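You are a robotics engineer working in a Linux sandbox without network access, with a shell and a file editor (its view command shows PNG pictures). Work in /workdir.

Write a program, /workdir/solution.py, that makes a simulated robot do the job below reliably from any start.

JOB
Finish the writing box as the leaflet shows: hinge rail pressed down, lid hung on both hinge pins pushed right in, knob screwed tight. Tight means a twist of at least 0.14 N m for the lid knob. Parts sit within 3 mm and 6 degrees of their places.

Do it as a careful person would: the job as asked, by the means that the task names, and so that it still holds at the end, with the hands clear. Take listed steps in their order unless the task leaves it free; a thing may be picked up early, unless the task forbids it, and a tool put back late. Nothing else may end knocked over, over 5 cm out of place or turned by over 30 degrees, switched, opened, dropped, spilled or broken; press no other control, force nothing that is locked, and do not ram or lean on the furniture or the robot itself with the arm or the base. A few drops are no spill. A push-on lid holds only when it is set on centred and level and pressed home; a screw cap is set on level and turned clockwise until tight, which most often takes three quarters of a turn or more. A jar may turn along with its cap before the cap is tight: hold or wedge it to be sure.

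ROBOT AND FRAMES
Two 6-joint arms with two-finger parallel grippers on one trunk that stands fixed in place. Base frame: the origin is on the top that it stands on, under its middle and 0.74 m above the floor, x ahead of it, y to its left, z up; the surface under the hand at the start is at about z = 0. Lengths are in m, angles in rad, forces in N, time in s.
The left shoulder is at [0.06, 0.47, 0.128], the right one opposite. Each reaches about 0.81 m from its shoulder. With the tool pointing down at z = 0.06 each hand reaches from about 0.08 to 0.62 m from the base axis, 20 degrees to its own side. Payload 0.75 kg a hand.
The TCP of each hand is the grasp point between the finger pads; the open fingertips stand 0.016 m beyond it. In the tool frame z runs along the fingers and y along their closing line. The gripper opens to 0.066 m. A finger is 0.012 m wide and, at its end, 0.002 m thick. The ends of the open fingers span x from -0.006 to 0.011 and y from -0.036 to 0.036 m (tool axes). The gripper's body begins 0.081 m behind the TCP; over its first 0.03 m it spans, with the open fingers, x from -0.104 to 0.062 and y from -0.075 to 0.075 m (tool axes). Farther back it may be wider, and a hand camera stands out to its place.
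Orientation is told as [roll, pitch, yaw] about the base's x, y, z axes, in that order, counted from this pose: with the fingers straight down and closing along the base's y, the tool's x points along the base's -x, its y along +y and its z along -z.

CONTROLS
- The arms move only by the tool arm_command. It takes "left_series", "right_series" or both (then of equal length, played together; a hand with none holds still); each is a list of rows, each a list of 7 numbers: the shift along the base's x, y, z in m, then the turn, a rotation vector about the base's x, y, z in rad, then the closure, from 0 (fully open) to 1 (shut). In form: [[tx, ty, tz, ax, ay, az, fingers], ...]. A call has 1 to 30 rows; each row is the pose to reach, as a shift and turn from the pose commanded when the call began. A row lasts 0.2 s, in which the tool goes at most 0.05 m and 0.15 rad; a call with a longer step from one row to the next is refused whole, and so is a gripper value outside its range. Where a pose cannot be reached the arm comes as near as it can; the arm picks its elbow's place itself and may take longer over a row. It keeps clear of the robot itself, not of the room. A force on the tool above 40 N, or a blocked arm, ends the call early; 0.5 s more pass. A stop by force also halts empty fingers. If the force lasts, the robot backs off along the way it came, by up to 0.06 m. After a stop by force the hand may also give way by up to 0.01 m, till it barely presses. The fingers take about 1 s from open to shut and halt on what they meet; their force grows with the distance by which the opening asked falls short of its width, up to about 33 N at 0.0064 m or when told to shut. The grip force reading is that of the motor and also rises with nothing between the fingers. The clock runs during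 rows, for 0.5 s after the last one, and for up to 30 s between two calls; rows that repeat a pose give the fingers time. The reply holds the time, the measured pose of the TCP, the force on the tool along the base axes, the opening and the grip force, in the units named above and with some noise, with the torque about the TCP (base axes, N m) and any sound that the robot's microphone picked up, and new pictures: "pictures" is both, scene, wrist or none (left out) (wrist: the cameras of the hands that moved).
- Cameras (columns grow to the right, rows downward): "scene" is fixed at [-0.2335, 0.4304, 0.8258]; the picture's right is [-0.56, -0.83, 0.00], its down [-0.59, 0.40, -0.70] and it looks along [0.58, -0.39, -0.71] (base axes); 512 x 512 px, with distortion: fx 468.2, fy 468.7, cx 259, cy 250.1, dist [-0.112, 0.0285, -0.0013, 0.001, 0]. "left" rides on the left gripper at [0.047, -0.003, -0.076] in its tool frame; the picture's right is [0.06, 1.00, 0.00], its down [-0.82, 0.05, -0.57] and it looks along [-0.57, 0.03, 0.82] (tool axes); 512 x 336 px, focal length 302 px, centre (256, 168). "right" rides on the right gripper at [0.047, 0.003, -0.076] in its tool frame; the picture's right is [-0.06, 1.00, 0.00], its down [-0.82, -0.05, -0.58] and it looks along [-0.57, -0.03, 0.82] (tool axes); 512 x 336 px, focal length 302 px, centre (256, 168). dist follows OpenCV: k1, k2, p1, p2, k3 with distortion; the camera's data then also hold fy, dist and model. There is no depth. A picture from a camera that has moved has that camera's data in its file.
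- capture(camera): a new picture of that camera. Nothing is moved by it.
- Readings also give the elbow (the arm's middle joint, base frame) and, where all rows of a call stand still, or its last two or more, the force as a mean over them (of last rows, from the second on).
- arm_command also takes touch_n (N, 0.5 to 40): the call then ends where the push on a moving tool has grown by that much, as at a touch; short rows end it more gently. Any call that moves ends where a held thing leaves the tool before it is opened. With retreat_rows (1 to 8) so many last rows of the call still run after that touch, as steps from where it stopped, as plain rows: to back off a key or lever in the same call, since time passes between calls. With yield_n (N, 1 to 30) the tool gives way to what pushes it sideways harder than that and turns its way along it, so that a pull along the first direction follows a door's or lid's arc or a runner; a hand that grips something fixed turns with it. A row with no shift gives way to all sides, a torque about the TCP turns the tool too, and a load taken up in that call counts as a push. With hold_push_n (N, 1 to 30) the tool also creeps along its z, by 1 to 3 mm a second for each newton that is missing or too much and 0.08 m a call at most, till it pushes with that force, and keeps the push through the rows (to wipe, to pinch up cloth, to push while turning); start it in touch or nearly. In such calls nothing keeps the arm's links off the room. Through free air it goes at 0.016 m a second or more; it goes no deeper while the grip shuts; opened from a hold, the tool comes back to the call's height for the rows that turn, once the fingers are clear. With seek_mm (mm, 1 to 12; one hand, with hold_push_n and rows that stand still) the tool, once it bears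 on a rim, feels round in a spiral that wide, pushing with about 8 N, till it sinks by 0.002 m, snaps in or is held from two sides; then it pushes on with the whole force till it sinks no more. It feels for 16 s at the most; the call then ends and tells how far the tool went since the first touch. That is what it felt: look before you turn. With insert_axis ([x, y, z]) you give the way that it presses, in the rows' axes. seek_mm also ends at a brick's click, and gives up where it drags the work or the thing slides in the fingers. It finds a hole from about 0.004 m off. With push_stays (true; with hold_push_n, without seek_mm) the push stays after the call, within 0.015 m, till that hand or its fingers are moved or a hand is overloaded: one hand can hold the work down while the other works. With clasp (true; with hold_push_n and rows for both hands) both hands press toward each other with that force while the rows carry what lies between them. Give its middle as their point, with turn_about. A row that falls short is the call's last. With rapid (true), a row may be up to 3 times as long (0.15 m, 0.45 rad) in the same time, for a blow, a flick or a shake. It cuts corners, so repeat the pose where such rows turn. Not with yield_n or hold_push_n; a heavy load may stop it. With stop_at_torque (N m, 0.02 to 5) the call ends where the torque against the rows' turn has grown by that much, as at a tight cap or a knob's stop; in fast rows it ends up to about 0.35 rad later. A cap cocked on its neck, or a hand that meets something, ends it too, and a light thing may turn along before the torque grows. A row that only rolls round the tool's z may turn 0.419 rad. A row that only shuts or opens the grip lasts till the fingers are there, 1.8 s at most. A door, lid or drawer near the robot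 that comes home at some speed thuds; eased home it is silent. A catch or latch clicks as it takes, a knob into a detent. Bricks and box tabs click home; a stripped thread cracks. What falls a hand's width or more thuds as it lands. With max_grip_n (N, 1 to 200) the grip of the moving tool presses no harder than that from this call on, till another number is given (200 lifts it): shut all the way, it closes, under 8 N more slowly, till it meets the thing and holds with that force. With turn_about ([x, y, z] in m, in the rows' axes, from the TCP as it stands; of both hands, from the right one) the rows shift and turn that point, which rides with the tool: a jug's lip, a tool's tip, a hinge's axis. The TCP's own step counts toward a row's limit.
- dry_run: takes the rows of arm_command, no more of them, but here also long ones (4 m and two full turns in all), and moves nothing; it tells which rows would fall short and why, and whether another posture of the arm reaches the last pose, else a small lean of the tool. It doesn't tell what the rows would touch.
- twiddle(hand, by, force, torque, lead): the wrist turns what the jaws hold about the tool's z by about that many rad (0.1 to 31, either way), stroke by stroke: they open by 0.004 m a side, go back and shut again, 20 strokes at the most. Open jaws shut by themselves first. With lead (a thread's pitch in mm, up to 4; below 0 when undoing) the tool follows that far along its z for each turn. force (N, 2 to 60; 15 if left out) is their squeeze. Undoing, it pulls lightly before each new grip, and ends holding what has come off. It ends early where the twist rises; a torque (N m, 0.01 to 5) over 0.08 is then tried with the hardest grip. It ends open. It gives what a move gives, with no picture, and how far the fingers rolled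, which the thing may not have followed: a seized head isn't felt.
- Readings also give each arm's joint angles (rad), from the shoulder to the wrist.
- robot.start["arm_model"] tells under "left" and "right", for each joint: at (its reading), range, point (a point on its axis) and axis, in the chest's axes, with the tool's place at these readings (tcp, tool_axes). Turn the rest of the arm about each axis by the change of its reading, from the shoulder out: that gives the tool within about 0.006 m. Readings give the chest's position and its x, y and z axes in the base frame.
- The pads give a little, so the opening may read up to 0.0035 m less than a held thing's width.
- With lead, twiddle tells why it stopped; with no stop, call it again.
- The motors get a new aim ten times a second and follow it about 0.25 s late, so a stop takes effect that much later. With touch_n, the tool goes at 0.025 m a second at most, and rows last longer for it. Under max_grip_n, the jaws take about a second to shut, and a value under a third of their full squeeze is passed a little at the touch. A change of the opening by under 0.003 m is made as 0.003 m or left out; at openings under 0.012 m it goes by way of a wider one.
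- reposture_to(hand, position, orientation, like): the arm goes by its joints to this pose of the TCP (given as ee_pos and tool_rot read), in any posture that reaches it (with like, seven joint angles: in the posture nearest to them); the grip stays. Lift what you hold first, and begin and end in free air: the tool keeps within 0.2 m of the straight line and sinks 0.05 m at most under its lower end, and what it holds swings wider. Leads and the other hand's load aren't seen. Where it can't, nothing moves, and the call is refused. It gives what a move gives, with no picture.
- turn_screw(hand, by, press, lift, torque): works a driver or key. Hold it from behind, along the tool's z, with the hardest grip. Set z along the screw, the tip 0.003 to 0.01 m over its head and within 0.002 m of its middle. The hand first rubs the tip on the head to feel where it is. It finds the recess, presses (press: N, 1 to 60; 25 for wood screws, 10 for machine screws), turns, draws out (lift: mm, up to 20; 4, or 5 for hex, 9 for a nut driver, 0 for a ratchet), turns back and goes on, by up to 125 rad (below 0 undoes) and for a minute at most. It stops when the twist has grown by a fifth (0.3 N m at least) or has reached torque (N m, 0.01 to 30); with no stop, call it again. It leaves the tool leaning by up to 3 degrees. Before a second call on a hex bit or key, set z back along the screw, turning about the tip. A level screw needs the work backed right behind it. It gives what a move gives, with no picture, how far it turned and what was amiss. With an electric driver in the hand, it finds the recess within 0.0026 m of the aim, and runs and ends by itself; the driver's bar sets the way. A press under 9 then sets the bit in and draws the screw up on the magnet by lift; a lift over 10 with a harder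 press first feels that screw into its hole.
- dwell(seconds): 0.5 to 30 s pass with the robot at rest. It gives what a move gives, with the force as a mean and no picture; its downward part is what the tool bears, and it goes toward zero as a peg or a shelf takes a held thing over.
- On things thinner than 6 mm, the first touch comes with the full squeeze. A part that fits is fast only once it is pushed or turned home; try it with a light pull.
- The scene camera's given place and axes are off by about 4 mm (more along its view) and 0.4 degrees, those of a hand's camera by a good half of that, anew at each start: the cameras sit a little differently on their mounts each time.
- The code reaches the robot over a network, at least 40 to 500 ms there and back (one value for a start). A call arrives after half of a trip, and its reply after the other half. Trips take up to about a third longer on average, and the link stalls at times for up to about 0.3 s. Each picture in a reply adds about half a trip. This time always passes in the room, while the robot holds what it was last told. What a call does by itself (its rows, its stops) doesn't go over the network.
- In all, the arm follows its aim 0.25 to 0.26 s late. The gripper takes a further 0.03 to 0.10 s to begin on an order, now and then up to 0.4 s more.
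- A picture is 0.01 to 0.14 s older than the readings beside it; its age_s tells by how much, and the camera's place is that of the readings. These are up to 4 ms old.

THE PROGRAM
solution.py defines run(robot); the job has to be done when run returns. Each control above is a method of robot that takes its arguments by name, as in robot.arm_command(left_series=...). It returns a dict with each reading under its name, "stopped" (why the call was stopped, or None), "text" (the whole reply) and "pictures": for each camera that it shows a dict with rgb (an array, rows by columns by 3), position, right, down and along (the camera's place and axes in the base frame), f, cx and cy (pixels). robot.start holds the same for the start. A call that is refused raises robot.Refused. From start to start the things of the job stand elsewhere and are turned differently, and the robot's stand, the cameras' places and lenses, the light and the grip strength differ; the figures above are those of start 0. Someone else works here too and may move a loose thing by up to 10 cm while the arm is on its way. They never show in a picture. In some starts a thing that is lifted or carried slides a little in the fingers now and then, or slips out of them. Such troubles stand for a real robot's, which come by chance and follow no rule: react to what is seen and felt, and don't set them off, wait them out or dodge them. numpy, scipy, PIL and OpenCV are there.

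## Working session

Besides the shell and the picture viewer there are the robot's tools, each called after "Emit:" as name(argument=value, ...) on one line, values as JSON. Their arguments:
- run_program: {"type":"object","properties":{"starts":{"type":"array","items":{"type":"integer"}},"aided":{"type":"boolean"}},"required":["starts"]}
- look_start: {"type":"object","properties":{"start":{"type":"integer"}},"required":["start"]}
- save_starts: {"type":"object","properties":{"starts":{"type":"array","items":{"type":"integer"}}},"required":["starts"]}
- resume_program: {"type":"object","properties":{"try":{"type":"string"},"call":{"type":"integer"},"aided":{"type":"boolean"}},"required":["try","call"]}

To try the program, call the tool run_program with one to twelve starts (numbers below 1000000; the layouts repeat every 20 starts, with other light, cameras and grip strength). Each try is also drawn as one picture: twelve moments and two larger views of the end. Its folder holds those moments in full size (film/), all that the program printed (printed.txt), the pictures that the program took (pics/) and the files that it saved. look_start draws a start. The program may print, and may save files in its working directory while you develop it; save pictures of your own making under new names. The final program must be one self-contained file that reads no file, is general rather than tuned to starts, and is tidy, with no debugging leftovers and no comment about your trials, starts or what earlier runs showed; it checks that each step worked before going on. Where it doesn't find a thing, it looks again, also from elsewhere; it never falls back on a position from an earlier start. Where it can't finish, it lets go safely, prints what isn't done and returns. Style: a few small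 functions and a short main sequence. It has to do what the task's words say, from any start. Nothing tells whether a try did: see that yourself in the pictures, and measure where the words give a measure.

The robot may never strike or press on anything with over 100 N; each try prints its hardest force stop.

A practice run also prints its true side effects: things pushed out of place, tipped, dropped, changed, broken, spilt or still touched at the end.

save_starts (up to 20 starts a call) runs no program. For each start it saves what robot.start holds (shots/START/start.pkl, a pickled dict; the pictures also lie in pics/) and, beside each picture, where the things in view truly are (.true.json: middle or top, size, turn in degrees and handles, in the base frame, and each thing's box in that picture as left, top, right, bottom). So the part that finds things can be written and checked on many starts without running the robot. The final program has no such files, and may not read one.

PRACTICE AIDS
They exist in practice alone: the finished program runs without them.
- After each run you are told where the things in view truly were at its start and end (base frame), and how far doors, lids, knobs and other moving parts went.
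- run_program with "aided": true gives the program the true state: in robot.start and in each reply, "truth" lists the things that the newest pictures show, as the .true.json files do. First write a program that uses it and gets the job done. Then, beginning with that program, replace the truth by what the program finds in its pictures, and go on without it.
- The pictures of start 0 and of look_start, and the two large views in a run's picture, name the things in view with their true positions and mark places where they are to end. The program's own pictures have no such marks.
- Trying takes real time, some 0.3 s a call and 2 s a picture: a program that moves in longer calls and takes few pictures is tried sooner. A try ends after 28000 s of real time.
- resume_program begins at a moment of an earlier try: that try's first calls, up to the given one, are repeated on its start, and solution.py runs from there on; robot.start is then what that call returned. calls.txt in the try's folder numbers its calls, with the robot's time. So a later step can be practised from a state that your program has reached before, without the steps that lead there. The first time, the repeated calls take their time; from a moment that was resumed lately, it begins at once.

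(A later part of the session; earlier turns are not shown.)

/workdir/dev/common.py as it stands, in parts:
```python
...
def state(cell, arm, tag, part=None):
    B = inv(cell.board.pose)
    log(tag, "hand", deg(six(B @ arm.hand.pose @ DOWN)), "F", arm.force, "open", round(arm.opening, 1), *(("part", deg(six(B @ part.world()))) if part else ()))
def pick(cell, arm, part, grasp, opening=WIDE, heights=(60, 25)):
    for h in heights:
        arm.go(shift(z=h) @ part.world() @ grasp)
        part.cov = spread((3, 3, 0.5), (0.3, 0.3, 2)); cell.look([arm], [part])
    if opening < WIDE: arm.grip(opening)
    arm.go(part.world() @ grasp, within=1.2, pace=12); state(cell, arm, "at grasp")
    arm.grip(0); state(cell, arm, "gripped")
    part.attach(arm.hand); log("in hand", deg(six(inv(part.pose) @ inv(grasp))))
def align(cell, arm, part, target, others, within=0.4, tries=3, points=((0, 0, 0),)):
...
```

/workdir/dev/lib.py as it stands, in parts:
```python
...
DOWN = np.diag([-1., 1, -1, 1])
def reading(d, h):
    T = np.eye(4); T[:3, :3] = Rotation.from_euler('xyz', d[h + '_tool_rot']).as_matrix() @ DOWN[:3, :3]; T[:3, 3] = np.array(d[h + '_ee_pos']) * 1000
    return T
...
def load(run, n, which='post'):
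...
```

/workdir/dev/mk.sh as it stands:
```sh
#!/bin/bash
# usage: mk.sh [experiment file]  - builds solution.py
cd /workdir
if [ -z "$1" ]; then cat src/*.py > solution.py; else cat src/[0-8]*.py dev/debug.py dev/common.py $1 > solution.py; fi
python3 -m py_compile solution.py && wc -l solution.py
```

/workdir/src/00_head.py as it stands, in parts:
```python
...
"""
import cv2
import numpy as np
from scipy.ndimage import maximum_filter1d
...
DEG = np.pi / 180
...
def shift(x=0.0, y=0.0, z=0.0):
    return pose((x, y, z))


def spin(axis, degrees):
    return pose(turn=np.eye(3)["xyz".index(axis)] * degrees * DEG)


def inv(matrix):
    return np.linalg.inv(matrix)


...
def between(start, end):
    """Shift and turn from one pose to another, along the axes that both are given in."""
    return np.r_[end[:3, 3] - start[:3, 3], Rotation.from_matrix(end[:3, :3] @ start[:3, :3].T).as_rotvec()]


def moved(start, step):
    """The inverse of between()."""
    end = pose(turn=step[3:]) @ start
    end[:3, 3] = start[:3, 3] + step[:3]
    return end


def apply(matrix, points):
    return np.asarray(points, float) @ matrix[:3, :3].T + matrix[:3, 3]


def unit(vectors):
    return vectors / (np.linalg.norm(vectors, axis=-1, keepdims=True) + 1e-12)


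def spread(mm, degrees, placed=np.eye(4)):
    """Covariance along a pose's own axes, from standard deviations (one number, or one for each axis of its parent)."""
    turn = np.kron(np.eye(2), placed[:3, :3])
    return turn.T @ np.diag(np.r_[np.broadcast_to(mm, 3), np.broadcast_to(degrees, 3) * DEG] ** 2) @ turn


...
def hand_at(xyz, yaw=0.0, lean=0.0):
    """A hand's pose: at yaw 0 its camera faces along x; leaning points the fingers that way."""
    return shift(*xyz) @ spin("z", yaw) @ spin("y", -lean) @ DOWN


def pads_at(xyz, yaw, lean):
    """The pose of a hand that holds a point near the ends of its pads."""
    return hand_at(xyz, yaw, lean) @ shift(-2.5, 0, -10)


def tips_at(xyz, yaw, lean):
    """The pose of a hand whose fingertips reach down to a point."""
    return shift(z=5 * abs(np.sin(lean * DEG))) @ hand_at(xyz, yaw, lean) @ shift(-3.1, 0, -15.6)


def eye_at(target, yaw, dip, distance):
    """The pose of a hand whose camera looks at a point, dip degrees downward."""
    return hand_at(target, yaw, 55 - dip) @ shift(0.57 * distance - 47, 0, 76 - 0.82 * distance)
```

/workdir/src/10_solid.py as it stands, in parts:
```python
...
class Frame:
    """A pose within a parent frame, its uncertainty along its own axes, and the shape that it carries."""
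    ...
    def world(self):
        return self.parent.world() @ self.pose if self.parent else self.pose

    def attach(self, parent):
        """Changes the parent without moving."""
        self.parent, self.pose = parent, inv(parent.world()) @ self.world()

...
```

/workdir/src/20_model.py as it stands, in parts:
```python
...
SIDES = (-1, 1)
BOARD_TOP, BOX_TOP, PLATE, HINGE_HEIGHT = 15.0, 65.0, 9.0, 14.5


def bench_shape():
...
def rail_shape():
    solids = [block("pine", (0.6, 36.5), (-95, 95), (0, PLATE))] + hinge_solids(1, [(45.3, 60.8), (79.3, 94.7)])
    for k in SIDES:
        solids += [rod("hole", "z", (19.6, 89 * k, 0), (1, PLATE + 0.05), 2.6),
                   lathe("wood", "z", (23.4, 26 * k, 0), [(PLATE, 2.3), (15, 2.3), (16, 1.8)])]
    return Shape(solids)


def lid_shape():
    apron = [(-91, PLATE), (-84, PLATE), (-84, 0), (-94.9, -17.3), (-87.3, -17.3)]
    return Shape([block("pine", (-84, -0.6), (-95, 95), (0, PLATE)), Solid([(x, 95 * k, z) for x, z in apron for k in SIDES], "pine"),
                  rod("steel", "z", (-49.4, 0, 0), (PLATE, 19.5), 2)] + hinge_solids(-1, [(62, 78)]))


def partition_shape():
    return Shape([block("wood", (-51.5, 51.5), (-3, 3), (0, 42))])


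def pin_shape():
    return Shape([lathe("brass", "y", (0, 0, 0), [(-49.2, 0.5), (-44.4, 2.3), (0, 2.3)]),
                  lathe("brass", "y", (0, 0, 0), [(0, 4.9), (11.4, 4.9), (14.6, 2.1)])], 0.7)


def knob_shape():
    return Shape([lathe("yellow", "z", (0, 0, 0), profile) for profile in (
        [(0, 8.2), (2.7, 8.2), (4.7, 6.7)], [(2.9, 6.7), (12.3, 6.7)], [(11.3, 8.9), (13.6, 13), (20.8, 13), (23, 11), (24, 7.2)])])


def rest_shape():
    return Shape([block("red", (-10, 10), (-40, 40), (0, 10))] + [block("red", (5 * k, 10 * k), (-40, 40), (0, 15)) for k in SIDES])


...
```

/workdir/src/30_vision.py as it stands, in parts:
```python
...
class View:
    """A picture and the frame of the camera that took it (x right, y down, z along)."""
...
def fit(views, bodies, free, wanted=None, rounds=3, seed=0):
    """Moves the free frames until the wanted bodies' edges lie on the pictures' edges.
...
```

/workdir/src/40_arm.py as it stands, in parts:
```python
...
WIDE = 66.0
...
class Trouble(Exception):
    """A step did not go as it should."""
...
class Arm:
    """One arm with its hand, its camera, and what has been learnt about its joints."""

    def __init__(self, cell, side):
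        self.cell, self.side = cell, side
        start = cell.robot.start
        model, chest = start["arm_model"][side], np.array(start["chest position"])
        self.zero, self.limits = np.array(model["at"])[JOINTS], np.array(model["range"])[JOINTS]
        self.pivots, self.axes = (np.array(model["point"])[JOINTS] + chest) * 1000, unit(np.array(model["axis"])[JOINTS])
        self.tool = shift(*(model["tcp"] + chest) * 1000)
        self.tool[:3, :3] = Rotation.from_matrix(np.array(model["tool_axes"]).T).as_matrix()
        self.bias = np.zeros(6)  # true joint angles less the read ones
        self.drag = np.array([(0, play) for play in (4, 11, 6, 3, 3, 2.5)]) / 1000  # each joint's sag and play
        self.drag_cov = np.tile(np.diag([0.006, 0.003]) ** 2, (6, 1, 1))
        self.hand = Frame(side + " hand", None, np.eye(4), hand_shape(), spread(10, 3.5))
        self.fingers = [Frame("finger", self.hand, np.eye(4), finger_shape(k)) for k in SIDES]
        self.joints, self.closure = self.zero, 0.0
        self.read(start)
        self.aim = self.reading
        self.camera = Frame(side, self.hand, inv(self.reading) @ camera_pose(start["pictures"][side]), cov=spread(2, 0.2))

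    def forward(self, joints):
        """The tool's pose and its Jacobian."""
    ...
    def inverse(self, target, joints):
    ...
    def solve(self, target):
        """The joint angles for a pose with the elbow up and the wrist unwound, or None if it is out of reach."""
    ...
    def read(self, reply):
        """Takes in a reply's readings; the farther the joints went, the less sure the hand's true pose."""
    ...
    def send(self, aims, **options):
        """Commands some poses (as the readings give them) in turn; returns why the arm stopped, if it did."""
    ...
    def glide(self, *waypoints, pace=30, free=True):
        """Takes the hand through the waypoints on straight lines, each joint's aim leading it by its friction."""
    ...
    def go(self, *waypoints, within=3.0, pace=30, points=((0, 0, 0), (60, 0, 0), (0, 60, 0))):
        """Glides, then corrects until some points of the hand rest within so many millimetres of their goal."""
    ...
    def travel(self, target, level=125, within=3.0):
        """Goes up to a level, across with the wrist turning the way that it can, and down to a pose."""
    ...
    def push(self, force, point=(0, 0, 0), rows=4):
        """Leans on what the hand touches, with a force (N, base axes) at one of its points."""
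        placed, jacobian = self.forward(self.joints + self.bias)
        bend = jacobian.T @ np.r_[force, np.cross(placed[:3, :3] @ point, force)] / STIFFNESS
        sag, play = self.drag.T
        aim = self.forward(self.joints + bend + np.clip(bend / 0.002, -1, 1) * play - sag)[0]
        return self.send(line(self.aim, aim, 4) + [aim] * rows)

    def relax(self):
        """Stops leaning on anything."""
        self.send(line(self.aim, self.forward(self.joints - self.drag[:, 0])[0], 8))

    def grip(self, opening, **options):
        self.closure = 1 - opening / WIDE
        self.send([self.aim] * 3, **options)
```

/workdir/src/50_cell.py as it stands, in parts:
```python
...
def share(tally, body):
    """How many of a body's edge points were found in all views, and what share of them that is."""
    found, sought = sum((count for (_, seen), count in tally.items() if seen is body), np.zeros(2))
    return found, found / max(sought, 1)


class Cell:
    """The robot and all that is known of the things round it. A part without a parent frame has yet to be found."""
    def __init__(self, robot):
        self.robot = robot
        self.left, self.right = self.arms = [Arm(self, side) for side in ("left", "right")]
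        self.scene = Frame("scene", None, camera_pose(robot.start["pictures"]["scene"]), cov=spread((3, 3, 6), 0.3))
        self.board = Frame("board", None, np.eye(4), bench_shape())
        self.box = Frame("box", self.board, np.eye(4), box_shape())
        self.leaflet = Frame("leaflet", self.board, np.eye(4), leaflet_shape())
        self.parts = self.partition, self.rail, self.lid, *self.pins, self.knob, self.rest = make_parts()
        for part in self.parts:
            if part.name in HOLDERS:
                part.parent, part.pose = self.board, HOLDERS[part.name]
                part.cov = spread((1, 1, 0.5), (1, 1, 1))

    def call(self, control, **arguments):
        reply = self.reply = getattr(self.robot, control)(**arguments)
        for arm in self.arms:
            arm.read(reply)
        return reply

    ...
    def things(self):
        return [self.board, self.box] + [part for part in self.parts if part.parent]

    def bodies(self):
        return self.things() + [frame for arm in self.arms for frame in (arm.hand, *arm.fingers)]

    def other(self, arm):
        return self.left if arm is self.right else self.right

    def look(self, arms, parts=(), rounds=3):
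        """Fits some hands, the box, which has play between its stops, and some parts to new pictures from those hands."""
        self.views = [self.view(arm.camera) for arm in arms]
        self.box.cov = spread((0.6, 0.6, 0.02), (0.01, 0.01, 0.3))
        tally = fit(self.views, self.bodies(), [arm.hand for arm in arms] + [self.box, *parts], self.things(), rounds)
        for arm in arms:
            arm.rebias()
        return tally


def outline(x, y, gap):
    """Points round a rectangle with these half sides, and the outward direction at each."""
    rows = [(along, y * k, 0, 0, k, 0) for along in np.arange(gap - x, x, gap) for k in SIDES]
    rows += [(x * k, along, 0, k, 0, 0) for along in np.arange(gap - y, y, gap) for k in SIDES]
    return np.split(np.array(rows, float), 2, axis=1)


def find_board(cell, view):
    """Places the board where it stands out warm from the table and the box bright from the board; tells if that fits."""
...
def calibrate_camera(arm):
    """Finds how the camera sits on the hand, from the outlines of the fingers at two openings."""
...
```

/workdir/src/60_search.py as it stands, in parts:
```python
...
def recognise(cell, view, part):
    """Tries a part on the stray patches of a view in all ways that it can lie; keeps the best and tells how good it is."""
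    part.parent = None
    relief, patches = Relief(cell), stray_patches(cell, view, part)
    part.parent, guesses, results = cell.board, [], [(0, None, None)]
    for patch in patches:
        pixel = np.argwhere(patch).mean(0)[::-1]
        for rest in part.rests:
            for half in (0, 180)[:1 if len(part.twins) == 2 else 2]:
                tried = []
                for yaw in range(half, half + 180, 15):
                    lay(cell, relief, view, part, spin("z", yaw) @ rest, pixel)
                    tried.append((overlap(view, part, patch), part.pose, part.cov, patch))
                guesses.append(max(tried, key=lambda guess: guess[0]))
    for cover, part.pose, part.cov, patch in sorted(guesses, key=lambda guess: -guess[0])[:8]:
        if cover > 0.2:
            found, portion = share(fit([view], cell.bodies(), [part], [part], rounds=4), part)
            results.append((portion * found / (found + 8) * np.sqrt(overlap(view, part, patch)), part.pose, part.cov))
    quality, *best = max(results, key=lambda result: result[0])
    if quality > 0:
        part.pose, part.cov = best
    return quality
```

```bash
cd /workdir && cat > src/25_parts.py <<'E'


# ---------------------------------------------------------------- the parts: where they go and how they are handled

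@dataclass(eq=False)
class Part(Frame):
    name: str
    shape: Shape
    side: int  # 1 if the left hand fits it, -1 if the right one
    seat: np.ndarray  # its place in the box's frame
    way: list  # shifts from the seat that lead it in
    marks: list  # points of it that have to be aligned
    tolerance: float  # how exactly, at the start of the way
    width: float  # between the fingers
    grasps: list  # poses of the hand in its frame, the best first
    post: np.ndarray  # pose in the box's frame from which the other hand watches
    rests: list  # the ways in which it can lie, as (axis, degrees)
    twins: tuple = (0,)  # turns about its z after which it looks the same
    pose = parent = cov = None  # until it is found


def upward(*heights):
    return [(0, 0, z) for z in heights]


def make_pin(name, side):
    return Part(name, pin_shape(), side, HINGE @ spin("z", 90 - 90 * side) @ shift(0, 94.7, HINGE_HEIGHT),
                way=[(0, y * side, 0) for y in (52, 46, 41, 35, 29, 23, 17, 12, 8, 4, 1, -2)],
                marks=[(0, -49, 0), (0, -20, 0)], tolerance=0.6, width=9.8,
                grasps=[pads_at((0, 8.5, 0), -90, 26)] + [tips_at((0, 8, -4.2), -90, lean) for lean in (20, 10, 30)],
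                post=eye_at((-22, 115 * side, 80), 50 * side, 30, 215), rests=[("x", 3.3)])


def make_parts():
    partition = Part("partition", partition_shape(), 1, shift(-45, 30, 21), way=upward(46, 41, 36, 30, 22, 14, 7, 1, -5),
                     marks=[(-51, 0, 0), (51, 0, 0)], tolerance=0.4, width=6,
                     grasps=[hand_at((x, 0, 34), 0, lean) for lean in (0, 15, -15) for x in (-25, 0)],
                     post=eye_at((-45, 30, 65), 90, 30, 260), rests=[("x", 0), ("x", 90)], twins=(0, 180))
    rail = Part("hinge rail", rail_shape(), -1, HINGE, way=upward(11, 6, 3, 0, -3, -6),
                marks=[(19.6, -89, 0), (19.6, 89, 0)], tolerance=0.45, width=36,
                grasps=[hand_at((18.5, 0, 18), yaw, lean) for yaw, lean in ((90, 25), (90, 12), (90, 0), (-90, -20), (-90, -8))],
                post=eye_at((-10, 70, 70), -90, 35, 230), rests=[("y", 0), ("y", 165), ("y", 90)])
    lid = Part("lid", lid_shape(), -1, HINGE, way=[(-11, 0, 4)] + [(x, 0, -2) for x in (-11, -7, -3, 0, 1.5)],
               marks=[(0, -70, 0), (0, 70, 0)], tolerance=0.6, width=4.5,
               grasps=[pads_at((-49.4, 0, 16), 60 + turn, lean) for turn in (0, 20, -20, 40, 60, -40, 80, -60, 100, 120, -80, 140)
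                       for lean in (12, 0, -12)],
               post=eye_at((-30, 70, 75), -90, 40, 230), rests=[("y", 0), ("y", 11), ("y", 180)])
    knob = Part("knob", knob_shape(), 1, HINGE @ shift(-49.4, 0, PLATE), way=upward(14, 9, 5, 2, -1, -3),
                marks=[(0, 0, 0), (0, 0, 24)], tolerance=0.5, width=25.5,
                grasps=[hand_at((0, 0, 22), yaw, lean) for lean in (10, 20, 30) for yaw in (-70, -90)],
                post=eye_at((-71, 0, 85), 70, 20, 270), rests=[("x", 0), ("x", 180), ("x", 72)], twins=range(0, 360, 15))
    rest = Part("pen rest", rest_shape(), 1, HINGE @ shift(23.4, 0, PLATE), way=upward(10, 5, 2, -1, -4, -7),
                marks=[(0, -26, 0), (0, 26, 0)], tolerance=0.45, width=20,
                grasps=[tips_at((0, 0, 1.5), -90, lean) for lean in (20, 30, 10)],
                post=eye_at((2, 0, 80), 55, 22, 270), rests=[("y", 0), ("y", 90), ("y", 180)], twins=(0, 180))
    return [partition, rail, lid, make_pin("left pin", 1), make_pin("right pin", -1), knob, rest]
E
python3 - <<'E'
p='src/00_head.py'; s=open(p).read()
s=s.replace('import cv2\n','from dataclasses import dataclass\n\nimport cv2\n'); open(p,'w').write(s)
p='src/20_model.py'; s=open(p).read()
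s=s.replace('9.0, 14.5\n','9.0, 14.5\nHINGE = shift(-21.8, 0, BOX_TOP)  # where the rail and the lid meet, in the box\'s frame\n'); open(p,'w').write(s)
p='src/60_search.py'; s=open(p).read()
s=s.replace('spin("z", yaw) @ rest, pixel','spin("z", yaw) @ spin(*rest), pixel').replace("[:1 if len(part.twins) == 2 else 2]","")
s+='''

def overviews(cell, part):
    """Pictures of the table from more and more places, beginning with the hand that fits a part."""
    arms = [cell.arm(part.side), cell.arm(-part.side)]
    for arm in arms:
        cell.look([arm])
        yield cell.views[0]
    fit([view := cell.view(cell.scene)], cell.bodies(), [cell.scene], cell.things())
    yield view
    for x, y, yaw, dip in ((-20, 60, -70, 70), (60, 200, -90, 65), (-130, 80, -100, 75), (-20, 330, 0, 80), (60, 20, -60, 60)):
        for arm in arms:
            placed = cell.board.pose @ eye_at((x, y * arm.sign, BOARD_TOP), yaw * arm.sign, dip, 300)
            if room(cell, arm, placed) > 20:
                arm.travel(placed, within=10)
                cell.look([arm])
                stand_by(cell, arm)
                yield cell.views[0]


def close_views(cell, part):
    """Pictures of a part from near by and from different sides."""
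    middle = apply(part.world(), part.shape.middle)
    arm = min(cell.arms, key=lambda arm: np.linalg.norm(arm.pivots[0] - middle))
    out = middle - arm.pivots[0]
    distance = 150 + 0.6 * np.ptp(part.shape.corners, axis=0).max()
    places = [eye_at(middle, np.arctan2(out[1], out[0]) / DEG + turn, dip, distance + back) @ shift(x=0.15 * distance)
              for dip, back in ((50, 0), (65, 30)) for turn in (0, 50, -50)]
    for placed in [placed for placed in places if room(cell, arm, placed) > 20][:2]:
        arm.travel(placed, within=10)
        part.parent = None
        cell.look([arm])
        yield cell.views[0]
    stand_by(cell, arm)


def search(cell, part):
    """Finds a part, first roughly and then from near by."""
    part.parent = None
    stand_by(cell, *cell.arms)
    for view in overviews(cell, part):
        if recognise(cell, view, part) > 0.25 and any(recognise(cell, near, part) > 0.5 for near in close_views(cell, part)):
            return
        part.parent = None
    raise Trouble(f"the {part.name} is nowhere to be seen")
'''
open(p,'w').write(s)
p='src/50_cell.py'; s=open(p).read()
s=s.replace('''[Arm(self, side) for side in ("left", "right")]''','''[Arm(self, "left", 1), Arm(self, "right", -1)]''')
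s=s.replace('''    def other(self, arm):
        return self.left if arm is self.right else self.right
''','''    def arm(self, sign):
        return self.left if sign > 0 else self.right
''')
s=s.replace('''        self.box.cov = spread((0.6''','''        for arm, view in zip(arms, self.views):
            if arm.hand.cov[0, 0] > 4:
                fit([view], self.bodies(), [arm.hand], [thing for thing in self.things() if thing not in parts])
                arm.hand.cov = arm.hand.cov + spread(0.7, 0.2)
        self.box.cov = spread((0.6''')
s=s.replace('''def outline(x, y, gap):''','''def room(cell, arm, placed, opening=WIDE, without=None):
    """How far a hand in some pose stays from all things but one; far below zero if it cannot get there."""
    if arm.solve(placed) is None:
        return -99
    pieces = [Frame("hand", None, placed, arm.hand.shape)]
    pieces += [Frame("finger", None, placed @ shift(y=k * opening / 2), finger.shape) for finger, k in zip(arm.fingers, SIDES)]
    return min(piece.gap(thing) for piece in pieces for thing in cell.things() + [cell.leaflet] if thing is not without)


def stand_by(cell, *arms):
    """Takes hands out of the way, each to where it overlooks its half of the board."""
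    for arm in arms:
        placed = cell.board.pose @ hand_at((-100, 220 * arm.sign, 230), -25 * arm.sign, -10)
        if np.linalg.norm(between(arm.hand.pose, placed)) > 25:
            arm.travel(placed, within=15)


def outline(x, y, gap):''')
s+='''

def survey(cell):
    """Finds the board, and how each camera sits on its hand and each hand stands to the board."""
    if not find_board(cell, View(cell.scene, cell.robot.start["pictures"]["scene"])):
        for arm in cell.arms:
            arm.travel(hand_at((330, 520 * arm.sign, 280)), within=15)
        if not find_board(cell, cell.view(cell.scene)):
            raise Trouble("the board is nowhere to be seen")
    stand_by(cell, *cell.arms)
    for arm in cell.arms:
        for _ in range(3):
            arm.bias, arm.hand.cov = np.zeros(6), spread(10, 3.5)
            arm.hand.pose = arm.reading
            if share(cell.look([arm], rounds=4), cell.board)[1] > 0.6:
                break
            arm.go(shift(30, -20 * arm.sign, 10) @ arm.reading, within=10)
        else:
            raise Trouble(f"the {arm.side} hand's camera does not make out the board")
        calibrate_camera(arm)
        arm.hand.cov = spread(3, 1)
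        cell.look([arm])
'''
open(p,'w').write(s)
p='src/40_arm.py'; s=open(p).read()
s=s.replace('''cell, side):
        self.cell, self.side = cell, side''','''cell, side, sign):
        self.cell, self.side, self.sign = cell, side, sign''')
s=s.replace('''    def grip(self, opening''','''    def twiddle(self, **options):
        """Turns what is between the fingers; tells how far, and whether the twist stopped it."""
        reply = self.cell.call("twiddle", hand=self.side, **options)
        self.aim, self.closure = self.forward(self.joints - self.drag[:, 0])[0], 1 - min(self.opening / WIDE, 1)
        return "twist" in (reply["stopped"] or "")

    def grip(self, opening''').replace("tells how far, and whether","tells whether")
open(p,'w').write(s)
E
cat > src/70_skills.py <<'E'


# ---------------------------------------------------------------- taking, carrying and putting

SLACK = 17  # by how much more than a part's width the fingers open


def sight(cell, arms, part, doubt):
    """Fits a part, taken to be where it was with some more doubt, to new pictures; it is lost if they do not show it."""
    part.cov = doubt
    found, portion = share(cell.look(arms, [part]), part)
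    if found < 5 or portion < 0.3:
        if part.parent not in [arm.hand for arm in arms]:
            part.parent = None
        raise Trouble(f"the {part.name} is not where it was")


def misplacement(cell, part, goal):
    """How far a part's marks are from where they are at a goal, along the box's axes."""
    return apply(inv(cell.box.world()) @ part.world(), part.marks) - apply(goal, part.marks)


def inward(part):
    """The direction in which a part goes home."""
    return unit(np.subtract(part.way[-1], part.way[-2]))


def engaged(cell, part):
    """Whether a part is on its way in."""
    way = np.linspace(part.way[0], (0, 0, 0), 30)
    return np.linalg.norm(misplacement(cell, part, part.seat) - way[:, None], axis=2).max(1).min() < 5


def holds(arm, part):
    return abs(arm.opening - (part.width - 1)) < 2


def choose_grasp(cell, arm, part, goal, grasps):
    """The best grasp that is clear of other things both where a part lies and at its goal, or None."""
    options = []
    for rank, grasp in enumerate(grasps):
        for twin in (spin("z", twin) for twin in part.twins):
            joints = arm.solve(part.world() @ twin @ grasp)
            if joints is not None:
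                options.append((0.1 * rank + 0.5 * abs(joints[3]) + 0.15 * abs(joints[5]), twin, grasp))
    best = (-2.0, None, None)
    for _, twin, grasp in sorted(options, key=lambda option: option[0])[:60]:
        ends = cell.box.world() @ goal @ grasp, part.world() @ twin @ grasp
        there, here = (min(room(cell, arm, shift(z=z) @ end, part.width + slack, part)
                           for z, slack in ((0, 0), (0, SLACK), (15, SLACK), (40, SLACK))) for end in ends)
        if there > -1.5 and min(here, 4) > best[0] + 1:
            best = (here, twin, grasp)
            if here > 3:
                break
    if best[1] is not None:
        part.pose = part.pose @ best[1]
    return best[2]


def take(cell, arm, part, grasp):
    """Grips a part, looking at it twice on the way down."""
    arm.travel(shift(z=55) @ part.world() @ grasp)
    sight(cell, [arm], part, 2 * part.cov + spread((3, 3, 0.5), (0.3, 0.3, 2), part.world()))
    arm.grip(part.width + SLACK)
    arm.go(shift(z=22) @ part.world() @ grasp)
    sight(cell, [arm], part, part.cov + spread((1.5, 1.5, 0.3), (0.2, 0.2, 1), part.world()))
    arm.go(part.world() @ grasp, within=1.2, pace=12)
    arm.grip(0)
    if not holds(arm, part):
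        part.parent = None
        raise Trouble(f"the fingers missed the {part.name}")
    part.attach(arm.hand)


def carry(cell, arm, part, goal):
    """Lifts a held part over all that stands on the board and brings it above a goal."""
    target = cell.box.world() @ goal @ inv(part.pose)
    top = max(apply(thing.world(), thing.shape.corners)[:, 2].max() for thing in cell.things() if thing is not part)
    hangs = max(placed[2, 3] - apply(placed @ part.pose, part.shape.corners)[:, 2].min() for placed in (arm.hand.pose, target))
    level = max(top + 14 + max(hangs, 18), target[2, 3])
    arm.glide(shift(z=min(30, max(level - arm.hand.pose[2, 3], 1))) @ arm.hand.pose, pace=10)
    arm.travel(shift(z=level - target[2, 3]) @ target, level)


def watch(cell, arm, post):
    """Brings a hand to a post in the box's frame, or a little behind it if the other hand is too near."""
    other = cell.arm(-arm.sign)
    for back in range(0, 121, 20):
        placed = cell.box.world() @ post @ shift(0.57 * back, 0, -0.82 * back)
        if Frame("hand", None, placed, arm.hand.shape).gap(other.hand) > 25:
            break
    if np.linalg.norm(between(arm.hand.pose, placed)) > 15:
        arm.travel(placed, within=8)


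def align(cell, arm, part, goal, tolerance, direction):
    """Brings a held part to a goal in the box's frame, exactly across a direction, as both hands' cameras see it."""
    for _ in range(4):
        arm.go(cell.box.world() @ goal @ inv(part.pose), within=tolerance, pace=15, points=apply(part.pose, part.marks))
        sight(cell, cell.arms, part, spread(1.2, 1.2))
        error = misplacement(cell, part, goal)
        if np.linalg.norm(np.cross(error, direction), axis=1).max() < 1.3 * tolerance and np.abs(error @ direction).max() < 2:
            break


def offer(cell, arm, part, goal, grasps, post):
    """Fetches a part and holds it above a goal, with the other hand watching."""
    if part.parent is not arm.hand:
        if part.parent is None:
            search(cell, part)
        stand_by(cell, cell.arm(-arm.sign))
        grasp = choose_grasp(cell, arm, part, goal, grasps)
        if grasp is None:
            part.parent = None
            raise Trouble(f"the {part.name} lies so that it cannot be taken")
        take(cell, arm, part, grasp)
    if not engaged(cell, part):
        stand_by(cell, cell.arm(-arm.sign))
        carry(cell, arm, part, goal @ inv(part.seat) @ shift(*part.way[0]) @ part.seat if goal is part.seat else goal)
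    watch(cell, cell.arm(-arm.sign), post)
    sight(cell, cell.arms, part, spread(2.5, 2.5))


def feed(cell, arm, part):
    """Leads a held part along its way in short steps, until it lags; tells how far it still has to go."""
    direction = inward(part)
    for step in part.way[1:]:
        goal = shift(*step) @ part.seat
        arm.glide(cell.box.world() @ goal @ inv(part.pose), pace=3, free=False)
        if -(misplacement(cell, part, goal) @ direction).mean() > 4.5 + 2 * abs(direction[2]):
            break
    sight(cell, cell.arms, part, spread(1.5, 1.2))
    return -(misplacement(cell, part, part.seat) @ direction).min()


def insert(cell, part, depth):
    """Fetches a part and leads it in until it is within some depth of its seat, aiming anew when it catches."""
    arm = cell.arm(part.side)
    offer(cell, arm, part, part.seat, part.grasps, part.post)
    for _ in range(5):
        align(cell, arm, part, shift(*part.way[0]) @ part.seat, part.tolerance, inward(part))
        if feed(cell, arm, part) < depth and engaged(cell, part):
            return arm
        arm.relax()
        arm.glide(cell.box.world() @ shift(*part.way[0]) @ part.seat @ inv(part.pose), pace=8, free=False)
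    raise Trouble(f"the {part.name} does not go in")


def release(cell, arm, part, away=(0, 0, 45)):
    """Lets a part go and draws back from it."""
    arm.relax()
    arm.grip(part.width + SLACK)
    part.attach(cell.box)
    arm.go(shift(*away) @ arm.hand.pose, pace=15, within=5)
    arm.grip(WIDE)


def confirm(cell, part, limits):
    """Looks whether a part that has been let go sits within some limits, along the box's axes, of its seat."""
    sight(cell, cell.arms, part, spread(1.5, 1.5))
    if (np.abs(misplacement(cell, part, part.seat)) > limits).any():
        raise Trouble(f"the {part.name} does not sit right")


def recover(cell):
    """After trouble, stops all leaning and lifts the hands that hold nothing."""
    for arm in cell.arms:
        arm.relax()
        for part in cell.parts:
            if part.parent is arm.hand:
                arm.grip(0)
                if not holds(arm, part):
                    part.parent = None
        if not any(part.parent is arm.hand for part in cell.parts) and arm.closure > 0:
            arm.grip(min(arm.opening + SLACK, WIDE))
            arm.go(shift(z=max(130 - arm.hand.pose[2, 3], 5)) @ arm.hand.pose, pace=15, within=10)
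            arm.grip(WIDE)
E
cat > src/80_steps.py <<'E'


# ---------------------------------------------------------------- the steps of the leaflet

def press(arm, force):
    """Presses down on what a hand holds; tells whether it snapped home."""
    if arm.push((0, 0, -force)):
        raise Trouble("pressing was stopped")
    return "snap" in arm.cell.reply["text"]


def fit_partition(cell, part):
    arm = insert(cell, part, 25)
    press(arm, 15)
    release(cell, arm, part)
    confirm(cell, part, (2.5, 2, 1.5))


def fit_rail(cell, part):
    arm = insert(cell, part, 4.5)
    for force in (12, 20, 27, 33, 38):
        if press(arm, force):
            break
    release(cell, arm, part)
    confirm(cell, part, (1.5, 1.5, 1))
    part.pose = part.seat


def fit_lid(cell, part):
    arm = insert(cell, part, 2.5)
    for _ in range(3):
        error = misplacement(cell, part, part.seat)
        if np.abs(error[:, 0]).max() < 0.7:
            break
        arm.glide(cell.box.world() @ shift(-0.5 * error[:, 0].mean(), 0, -1) @ part.seat @ inv(part.pose), pace=3, free=False)
        sight(cell, cell.arms, part, spread(0.7, 0.7))
    release(cell, arm, part)
    confirm(cell, part, (1.4, 1.8, 1.2))


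def pass_pin(cell, pin):
    """The hand that reaches a pin lays it in the groove between lid and rail, for the other to take."""
    arm = cell.arm(-pin.side)
    goal = HINGE @ spin("z", 90 - 90 * pin.side) @ shift(0, 12, PLATE + 4.9) @ spin("x", 3.3)
    grasps = [spin("x", -3.3) @ tips_at((0, 8.5, -4.4), 90, lean) for lean in (12, 0, -12, 22)]
    offer(cell, arm, pin, goal, grasps, eye_at((-22, 0, 80), 55 * arm.sign, 25, 290))
    align(cell, arm, pin, shift(z=4) @ goal, 0.8, (0, 0, -1))
    arm.glide(cell.box.world() @ shift(z=-1.5) @ goal @ inv(pin.pose), pace=3, free=False)
    release(cell, arm, pin)
    sight(cell, cell.arms, pin, spread(2, 3))


def drive_pin(cell, pin, lag):
    """Pushes a pin home by its head with the shut fingers, until they lag so far behind."""
    arm = cell.arm(pin.side)
    nose = np.array([-5.5, 0, 5.3])
    out = misplacement(cell, pin, pin.seat)[0, 1] * pin.side

    def pusher(gap):
        return cell.box.world() @ pin.seat @ hand_at((0, 14.6 + gap, 0), -90, 22) @ shift(*-nose)

    arm.travel(shift(z=25) @ pusher(out + 15), level=110)
    sight(cell, [arm], pin, spread((0.3, 2, 0.3), 0.5))
    arm.grip(0)
    arm.go(pusher(out + 6), within=0.8, pace=12, points=[nose])
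    for gap in np.linspace(out, -lag, int((out + lag) / 2.5) + 2):
        arm.glide(pusher(gap), pace=3, free=False)
        if (apply(arm.hand.pose, nose) - apply(pusher(gap), nose))[1] * pin.side > lag:
            break
    arm.go(pusher(out + 15), shift(z=25) @ pusher(out + 15), pace=12, within=5)
    arm.grip(WIDE)


def seat_pin(cell, pin):
    """Pushes a pin that is part of the way in until it is seen to be right in."""
    for lag in (4, 5, 6, 7, None):
        sight(cell, cell.arms, pin, spread((0.3, 3, 0.3), 0.5))
        if misplacement(cell, pin, pin.seat)[0, 1] * pin.side < 1:
            return
        if lag:
            drive_pin(cell, pin, lag)
    raise Trouble(f"the {pin.name} does not go right in")


def fit_pin(cell, pin):
    arm = cell.arm(pin.side)
    if pin.parent is None:
        search(cell, pin)
    if pin.parent is not arm.hand and (pin.parent is cell.arm(-pin.side).hand or choose_grasp(cell, arm, pin, pin.seat, pin.grasps) is None):
        pass_pin(cell, pin)
    insert(cell, pin, 36)
    release(cell, arm, pin, (0, 20 * pin.side, 30))
    seat_pin(cell, pin)


def screw(cell, knob):
    """Turns the knob down its stud until the twist stops it, with the hand that has the shorter way."""
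    arm = min(cell.arms, key=lambda arm: np.linalg.norm(arm.pivots[0] - knob.world()[:3, 3]))
    stand_by(cell, cell.arm(-arm.sign))

    def over(height):
        return hand_at(apply(knob.world(), (0, 0, 22)) + (0, 0, height), -70 * arm.sign)

    for _ in range(6):
        arm.travel(over(22), level=110)
        sight(cell, [arm], knob, spread((0.7, 0.7, 2), 0.5))
        arm.grip(knob.width + SLACK)
        arm.go(over(0), within=0.8, pace=8)
        tight = arm.twiddle(by=31, force=15, torque=0.22, lead=0.7)
        arm.grip(knob.width + SLACK)
        if tight:
            break
    else:
        raise Trouble("the knob does not come tight")
    arm.go(shift(z=25) @ arm.hand.pose, pace=15, within=5)
    arm.travel(over(25))
    arm.grip(WIDE)
    watch(cell, cell.arm(-arm.sign), eye_at((-71, 0, 85), 70 * arm.sign, 20, 270))


def fit_knob(cell, knob):
    if knob.parent is not cell.box or not engaged(cell, knob):
        release(cell, insert(cell, knob, 6.5), knob, (0, 0, 22))
    screw(cell, knob)
    confirm(cell, knob, (2, 2, 1.2))


def fit_rest(cell, part):
    arm = insert(cell, part, 4)
    press(arm, 15)
    release(cell, arm, part)
    confirm(cell, part, (1.5, 1.5, 1.2))


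def check_pin(cell, pin):
    """Later work may have let a pin creep out."""
    arm = cell.arm(pin.side)
    stand_by(cell, cell.arm(-pin.side))
    arm.travel(cell.box.world() @ pin.seat @ hand_at((0, 35, 35), -90, 22))
    watch(cell, cell.arm(-pin.side), pin.post)
    seat_pin(cell, pin)
E
cat > src/90_main.py <<'E'


# ---------------------------------------------------------------- the job

def persist(cell, step, part, tries=6):
    """Does a step, beginning it anew from how things then lie whenever it runs into trouble."""
    for _ in range(tries - 1):
        try:
            return step(cell, part)
        except Trouble:
            recover(cell)
    step(cell, part)


def clear_away(cell):
    """Sets down whatever is still held and takes both hands away."""
    recover(cell)
    for part in cell.parts:
        for arm in cell.arms:
            if part.parent is arm.hand:
                if not engaged(cell, part):
                    arm.travel(shift(z=40) @ arm.taken)
                    arm.go(shift(z=1) @ arm.taken, pace=10)
                release(cell, arm, part)
    stand_by(cell, *cell.arms)


def run(robot):
    cell = Cell(robot)
    steps = [(fit_partition, cell.partition), (fit_rail, cell.rail), (fit_lid, cell.lid), *((fit_pin, pin) for pin in cell.pins),
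             (fit_knob, cell.knob), (fit_rest, cell.rest), *((check_pin, pin) for pin in cell.pins)]
    try:
        survey(cell)
        search(cell, cell.lid)
        search(cell, cell.knob)
        while steps:
            persist(cell, *steps[0])
            steps.pop(0)
    except (Trouble, robot.Refused) as trouble:
        print(f"Stopped because {trouble}. Not done:", ", ".join(dict.fromkeys(part.name for _, part in steps)))
    try:
        clear_away(cell)
    except (Trouble, robot.Refused) as trouble:
        print(f"The hands could not be taken away because {trouble}.")
E
sed -i 's/^    part.attach(arm.hand)$/    part.attach(arm.hand)\n    arm.taken = arm.hand.pose/' src/70_skills.py; dev/mk.sh
```

```text
1372 solution.py
```

```bash
cd /workdir && wc -l src/* && cat > dev/fake.py <<'E'
import sys; sys.path.insert(0,'/workdir/dev')
from lib import *
exec(open('/workdir/src/90_main.py').read())
import inspect
class Robot:
    class Refused(Exception): pass
    def __init__(s,n):
        s.start=pickle.load(open(f'/workdir/shots/{n}/start.pkl','rb')); s.state={k:v for k,v in s.start.items() if k.startswith(('left_','right_'))}
        s.cmd={h:reading(s.start,h) for h in ('left','right')}; s.worst={}; s.calls=0
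    def note(s,what,value):
        st=[f for f in inspect.stack(0)]; names=[f.function for f in st if f.function not in ('note','arm_command','call','send','glide','go','travel','<module>','run','persist','<genexpr>','trial')]
        key=(what,'<'.join(names[:1]+names[-1:]))
        if value<s.worst.get(key,1e9): s.worst[key]=value
    def arm_command(s,**kw):
        cell=s.cell; s.calls+=1
        for arm in cell.arms:
            rows=kw.get(arm.side+'_series')
            if not rows: continue
            j=arm.joints; other=cell.arm(-arm.sign)
            for i,r in enumerate(rows):
                T=moved(s.cmd[arm.side],np.array(r[:6])*(1000,1000,1000,1,1,1)); j=arm.inverse(T,j)
                m=np.minimum(j-arm.limits[:,0],arm.limits[:,1]-j)-[0,0,0.35,0,0,0]
                if m.min()<0.05: s.note(f'{arm.side} joint {m.argmin()}',m.min())
                if i%2==0 and len(rows)>6:
                    keep=arm.hand.pose; arm.hand.pose=T
                    g=arm.hand.gap(other.hand)
                    if g<29: s.note('hands',g)
                    held=[p for p in cell.parts if p.parent is arm.hand]
                    for th in cell.things()+[cell.leaflet]:
                        if th in held: continue
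                        g=min(p.gap(th) for p in (arm.hand,*arm.fingers))
                        if g<4: s.note(f'{arm.side}-{th.name}',g)
                        g=min([p.gap(th) for p in held]+[99])
                        if g<8 and i>6 and i<len(rows)-4: s.note(f'{held[0].name}-{th.name}',g)
                    arm.hand.pose=keep
            s.cmd[arm.side]=T
            s.state[arm.side+'_ee_pos']=T[:3,3]/1000; s.state[arm.side+'_tool_rot']=Rotation.from_matrix((T@DOWN)[:3,:3]).as_euler('xyz')
            s.state[arm.side+'_joint angles']=np.insert(j,2,0)
            o=(1-rows[-1][6])*66
            near=[p for p in cell.parts if p.parent and min(np.linalg.norm(apply(p.world(),p.shape.corners)-T[:3,3],axis=1))<42 and (p.parent is arm.hand or getattr(s,'wants',None) is p)]
            s.state[arm.side+'_opening']=max([o]+[p.width-1 for p in near])/1000
        return dict(s.state,stopped=None,text='snap')
    def twiddle(s,**kw): return dict(s.state,stopped='twist',text='')
def trial(n):
    global Cell,recognise,find_board,calibrate_camera,take,recover,release
    r=Robot(n)
    T={t['name']:t for t in json.load(open(glob.glob(f'/workdir/shots/{n}/pics/*scene*.true.json')[0]))['things']}
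    o=np.array(T["box partition"]["centre"]) * 1000 - [-65, 290, 39]
    def rec(cell,v,part):
        part.parent=cell.board; part.cov=spread(1,1)
        if part is cell.lid:
            t=T['box lid']; part.pose=shift(*(np.array(t['centre'])*1000-o))@spin('z',t['yaw']+90)@spin('y',-t['tilt'])@shift(45,0,-1.7)
        else: part.pose=shift(*(np.array(T['lid knob']['centre'])*1000-o-[0,0,12]))
        return 1
    def fb(cell,v): r.cell=cell; cell.board.pose=shift(*o); return True
    recognise,find_board,calibrate_camera=rec,fb,lambda arm:None
    def look(self,arms,parts=(),rounds=3):
        self.views=[None]; r.looks=getattr(r,'looks',0)+1
        for p in parts:
            if p.parent is self.box and engaged(self,p): p.pose=p.seat if p not in self.pins or not getattr(p,'first',True) else shift(y=3*p.side)@p.seat; p.first=False
        return {(0,b):np.array([50,50]) for b in self.things()}
    Cell.look=look
    def tk(cell,arm,part,grasp):
        r.wants=part; k=[i for i,g in enumerate(part.grasps) if g is grasp]
        print('   ',part.name,arm.side,k,'joints',arm.solve(part.world()@grasp),'room %.1f'%min(room(cell,arm,part.world()@grasp,part.width+s,part) for s in (0,SLACK)),'seat %.1f'%min(room(cell,arm,cell.box.world()@part.seat@grasp,part.width+s,part) for s in (0,SLACK))) if VERB else 0
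        _take(cell,arm,part,grasp); r.wants=None
    take=tk
    def rc(cell):
        if sys.exc_info()[1]: print('   TROUBLE',sys.exc_info()[1])
        _recover(cell)
    recover=rc
    def rl(cell,arm,part,*a):
        if engaged(cell,part): part.pose=inv(arm.hand.pose)@cell.box.world()@part.seat
        _release(cell,arm,part,*a)
    Arm.learn=lambda *a:None
    init=Arm.__init__
    def ini(self,*a): init(self,*a); self.drag[:]=0
    Arm.__init__=ini; Arm.push=lambda self,*a:self.send([self.aim])
    t0=time.time(); print('start',n,o); run(r); Arm.__init__=init
    print('   calls',r.calls,'looks',r.looks,'t %.0f'%(time.time()-t0))
    for k,v in r.worst.items():
        if VERB or 'joint' in k[0] or k[0]=='hands' or not k[1].startswith(('take','drive','feed','release','screw','align')) or 'leaflet' in k[0]: print('     ',k,round(v,2))
_take,_recover,_release=take,recover,release
VERB='-v' in sys.argv
for n in sys.argv[1:]:
    if n!='-v': trial(int(n))
E
python3 dev/fake.py -v 1
```

```text
   92 src/00_head.py
  117 src/10_solid.py
   97 src/20_model.py
   56 src/25_parts.py
  208 src/30_vision.py
  174 src/40_arm.py
  137 src/50_cell.py
  128 src/60_search.py
  178 src/70_skills.py
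  141 src/80_steps.py
   44 src/90_main.py
 1372 total
start 1 [320.  10.   0.]Traceback (most recent call last):
  File "/workdir/dev/fake.py", line 86, in <module>
    if n!='-v': trial(int(n))
                ~~~~~^^^^^^^^
  File "/workdir/dev/fake.py", line 79, in trial
    t0=time.time(); print('start',n,o); run(r); Arm.__init__=init
                                        ~~~^^^
  File "<string>", line 33, in run
  File "<string>", line 125, in survey
  File "<string>", line 77, in stand_by
  File "<string>", line 152, in travel
  File "<string>", line 137, in go
  File "<string>", line 119, in glide
  File "<string>", line 100, in send
  File "<string>", line 32, in call
  File "/workdir/dev/fake.py", line 15, in arm_command
    cell=s.cell; s.calls+=1
         ^^^^^^
AttributeError: 'Robot' object has no attribute 'cell'. Did you mean: 'calls'?
```

```bash
cd /workdir && sed -i "s/^from lib import \*/exec(open('\/workdir\/dev\/lib.py').read())/" dev/fake.py && python3 dev/fake.py -v 1
```

```text
start 1 [320.  10.   0.]
    partition left [0] joints [ 0.79 -0.19  2.41  0.    0.92  0.78] room 3.9 seat 8.4
   TROUBLE the partition does not go in
   TROUBLE the partition does not go in
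   TROUBLE the partition does not go in
   TROUBLE the partition does not go in
   TROUBLE the partition does not go in
Stopped because the partition does not go in. Not done: partition, hinge rail, lid, left pin, right pin, knob, pen rest
   calls 367 looks 76 t 9
      ('left-board', 'carry<fit_partition') 3.9
      ('hands', 'release<clear_away') 21.32
      ('hands', 'stand_by<clear_away') 21.32
```

```bash
cd /workdir && python3 - <<'E'
p='dev/fake.py'; s=open(p).read()
s=s.replace("        for p in parts:\n","        for p in parts:\n            if p.parent in [a.hand for a in self.arms] and np.abs(misplacement(self,p,p.seat)).max()<8: p.pose=inv(p.parent.pose)@self.box.world()@p.seat\n")
open(p,'w').write(s)
E
python3 dev/fake.py -v 1
```

```text
start 1 [320.  10.   0.]
    partition left [0] joints [ 0.79 -0.19  2.41  0.    0.92  0.78] room 3.9 seat 8.4
    hinge rail right [2] joints [ 0.59  0.33  1.76 -0.    1.06 -0.98] room 14.9 seat 2.7
    lid right [0] joints [ 0.8  -0.1   2.3   0.07  0.74 -0.3 ] room 22.1 seat 9.6
    left pin left [2] joints [ 0.61  0.16  2.02  0.19  0.87 -1.08] room 3.8 seat 2.2
    right pin left [] joints [ 0.73  0.49  1.49 -0.05  1.2  -0.83] room 3.6 seat -99.0
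    right pin right [1] joints [ 1.04  0.44  1.45  0.17  1.01 -0.61] room 0.2 seat 3.3
    knob left [0] joints [ 0.69 -0.04  2.33  0.18  0.74 -0.92] room 5.5 seat 5.5
    pen rest left [0] joints [ 0.24  0.21  2.    0.44  0.89 -1.6 ] room 9.1 seat 1.8
   calls 207 looks 62 t 10
      ('left-board', 'carry<fit_partition') 3.9
      ('hands', 'release<fit_rail') 18.78
      ('hands', 'stand_by<fit_lid') 18.78
      ('hands', 'watch<fit_lid') 22.18
      ('hands', 'align<fit_lid') 26.64
      ('right-lid', 'release<fit_lid') -1.36
      ('hands', 'release<fit_lid') 22.04
      ('hands', 'stand_by<fit_pin') 22.04
      ('left-board', 'carry<fit_pin') 3.64
      ('left-hinge rail', 'release<fit_pin') -0.7
      ('left-lid', 'release<fit_pin') -0.7
      ('hands', 'release<fit_pin') -3.33
      ('hands', 'drive_pin<fit_pin') 1.33
      ('left-left pin', 'drive_pin<fit_pin') -3.44
      ('right-hinge rail', 'carry<fit_pin') 0.21
      ('right-lid', 'carry<fit_pin') 0.21
      ('hands', 'watch<fit_pin') 26.07
      ('hands', 'feed<fit_pin') 10.65
      ('right-hinge rail', 'release<fit_pin') 3.25
      ('right-lid', 'release<fit_pin') 3.25
      ('right-right pin', 'drive_pin<fit_pin') -3.44
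      ('hands', 'stand_by<fit_knob') 9.64
      ('hands', 'watch<fit_knob') 17.47
      ('hands', 'stand_by<fit_rest') 24.15
      ('left-hinge rail', 'release<fit_rest') -4.23
      ('left-lid', 'release<fit_rest') 1.04
```

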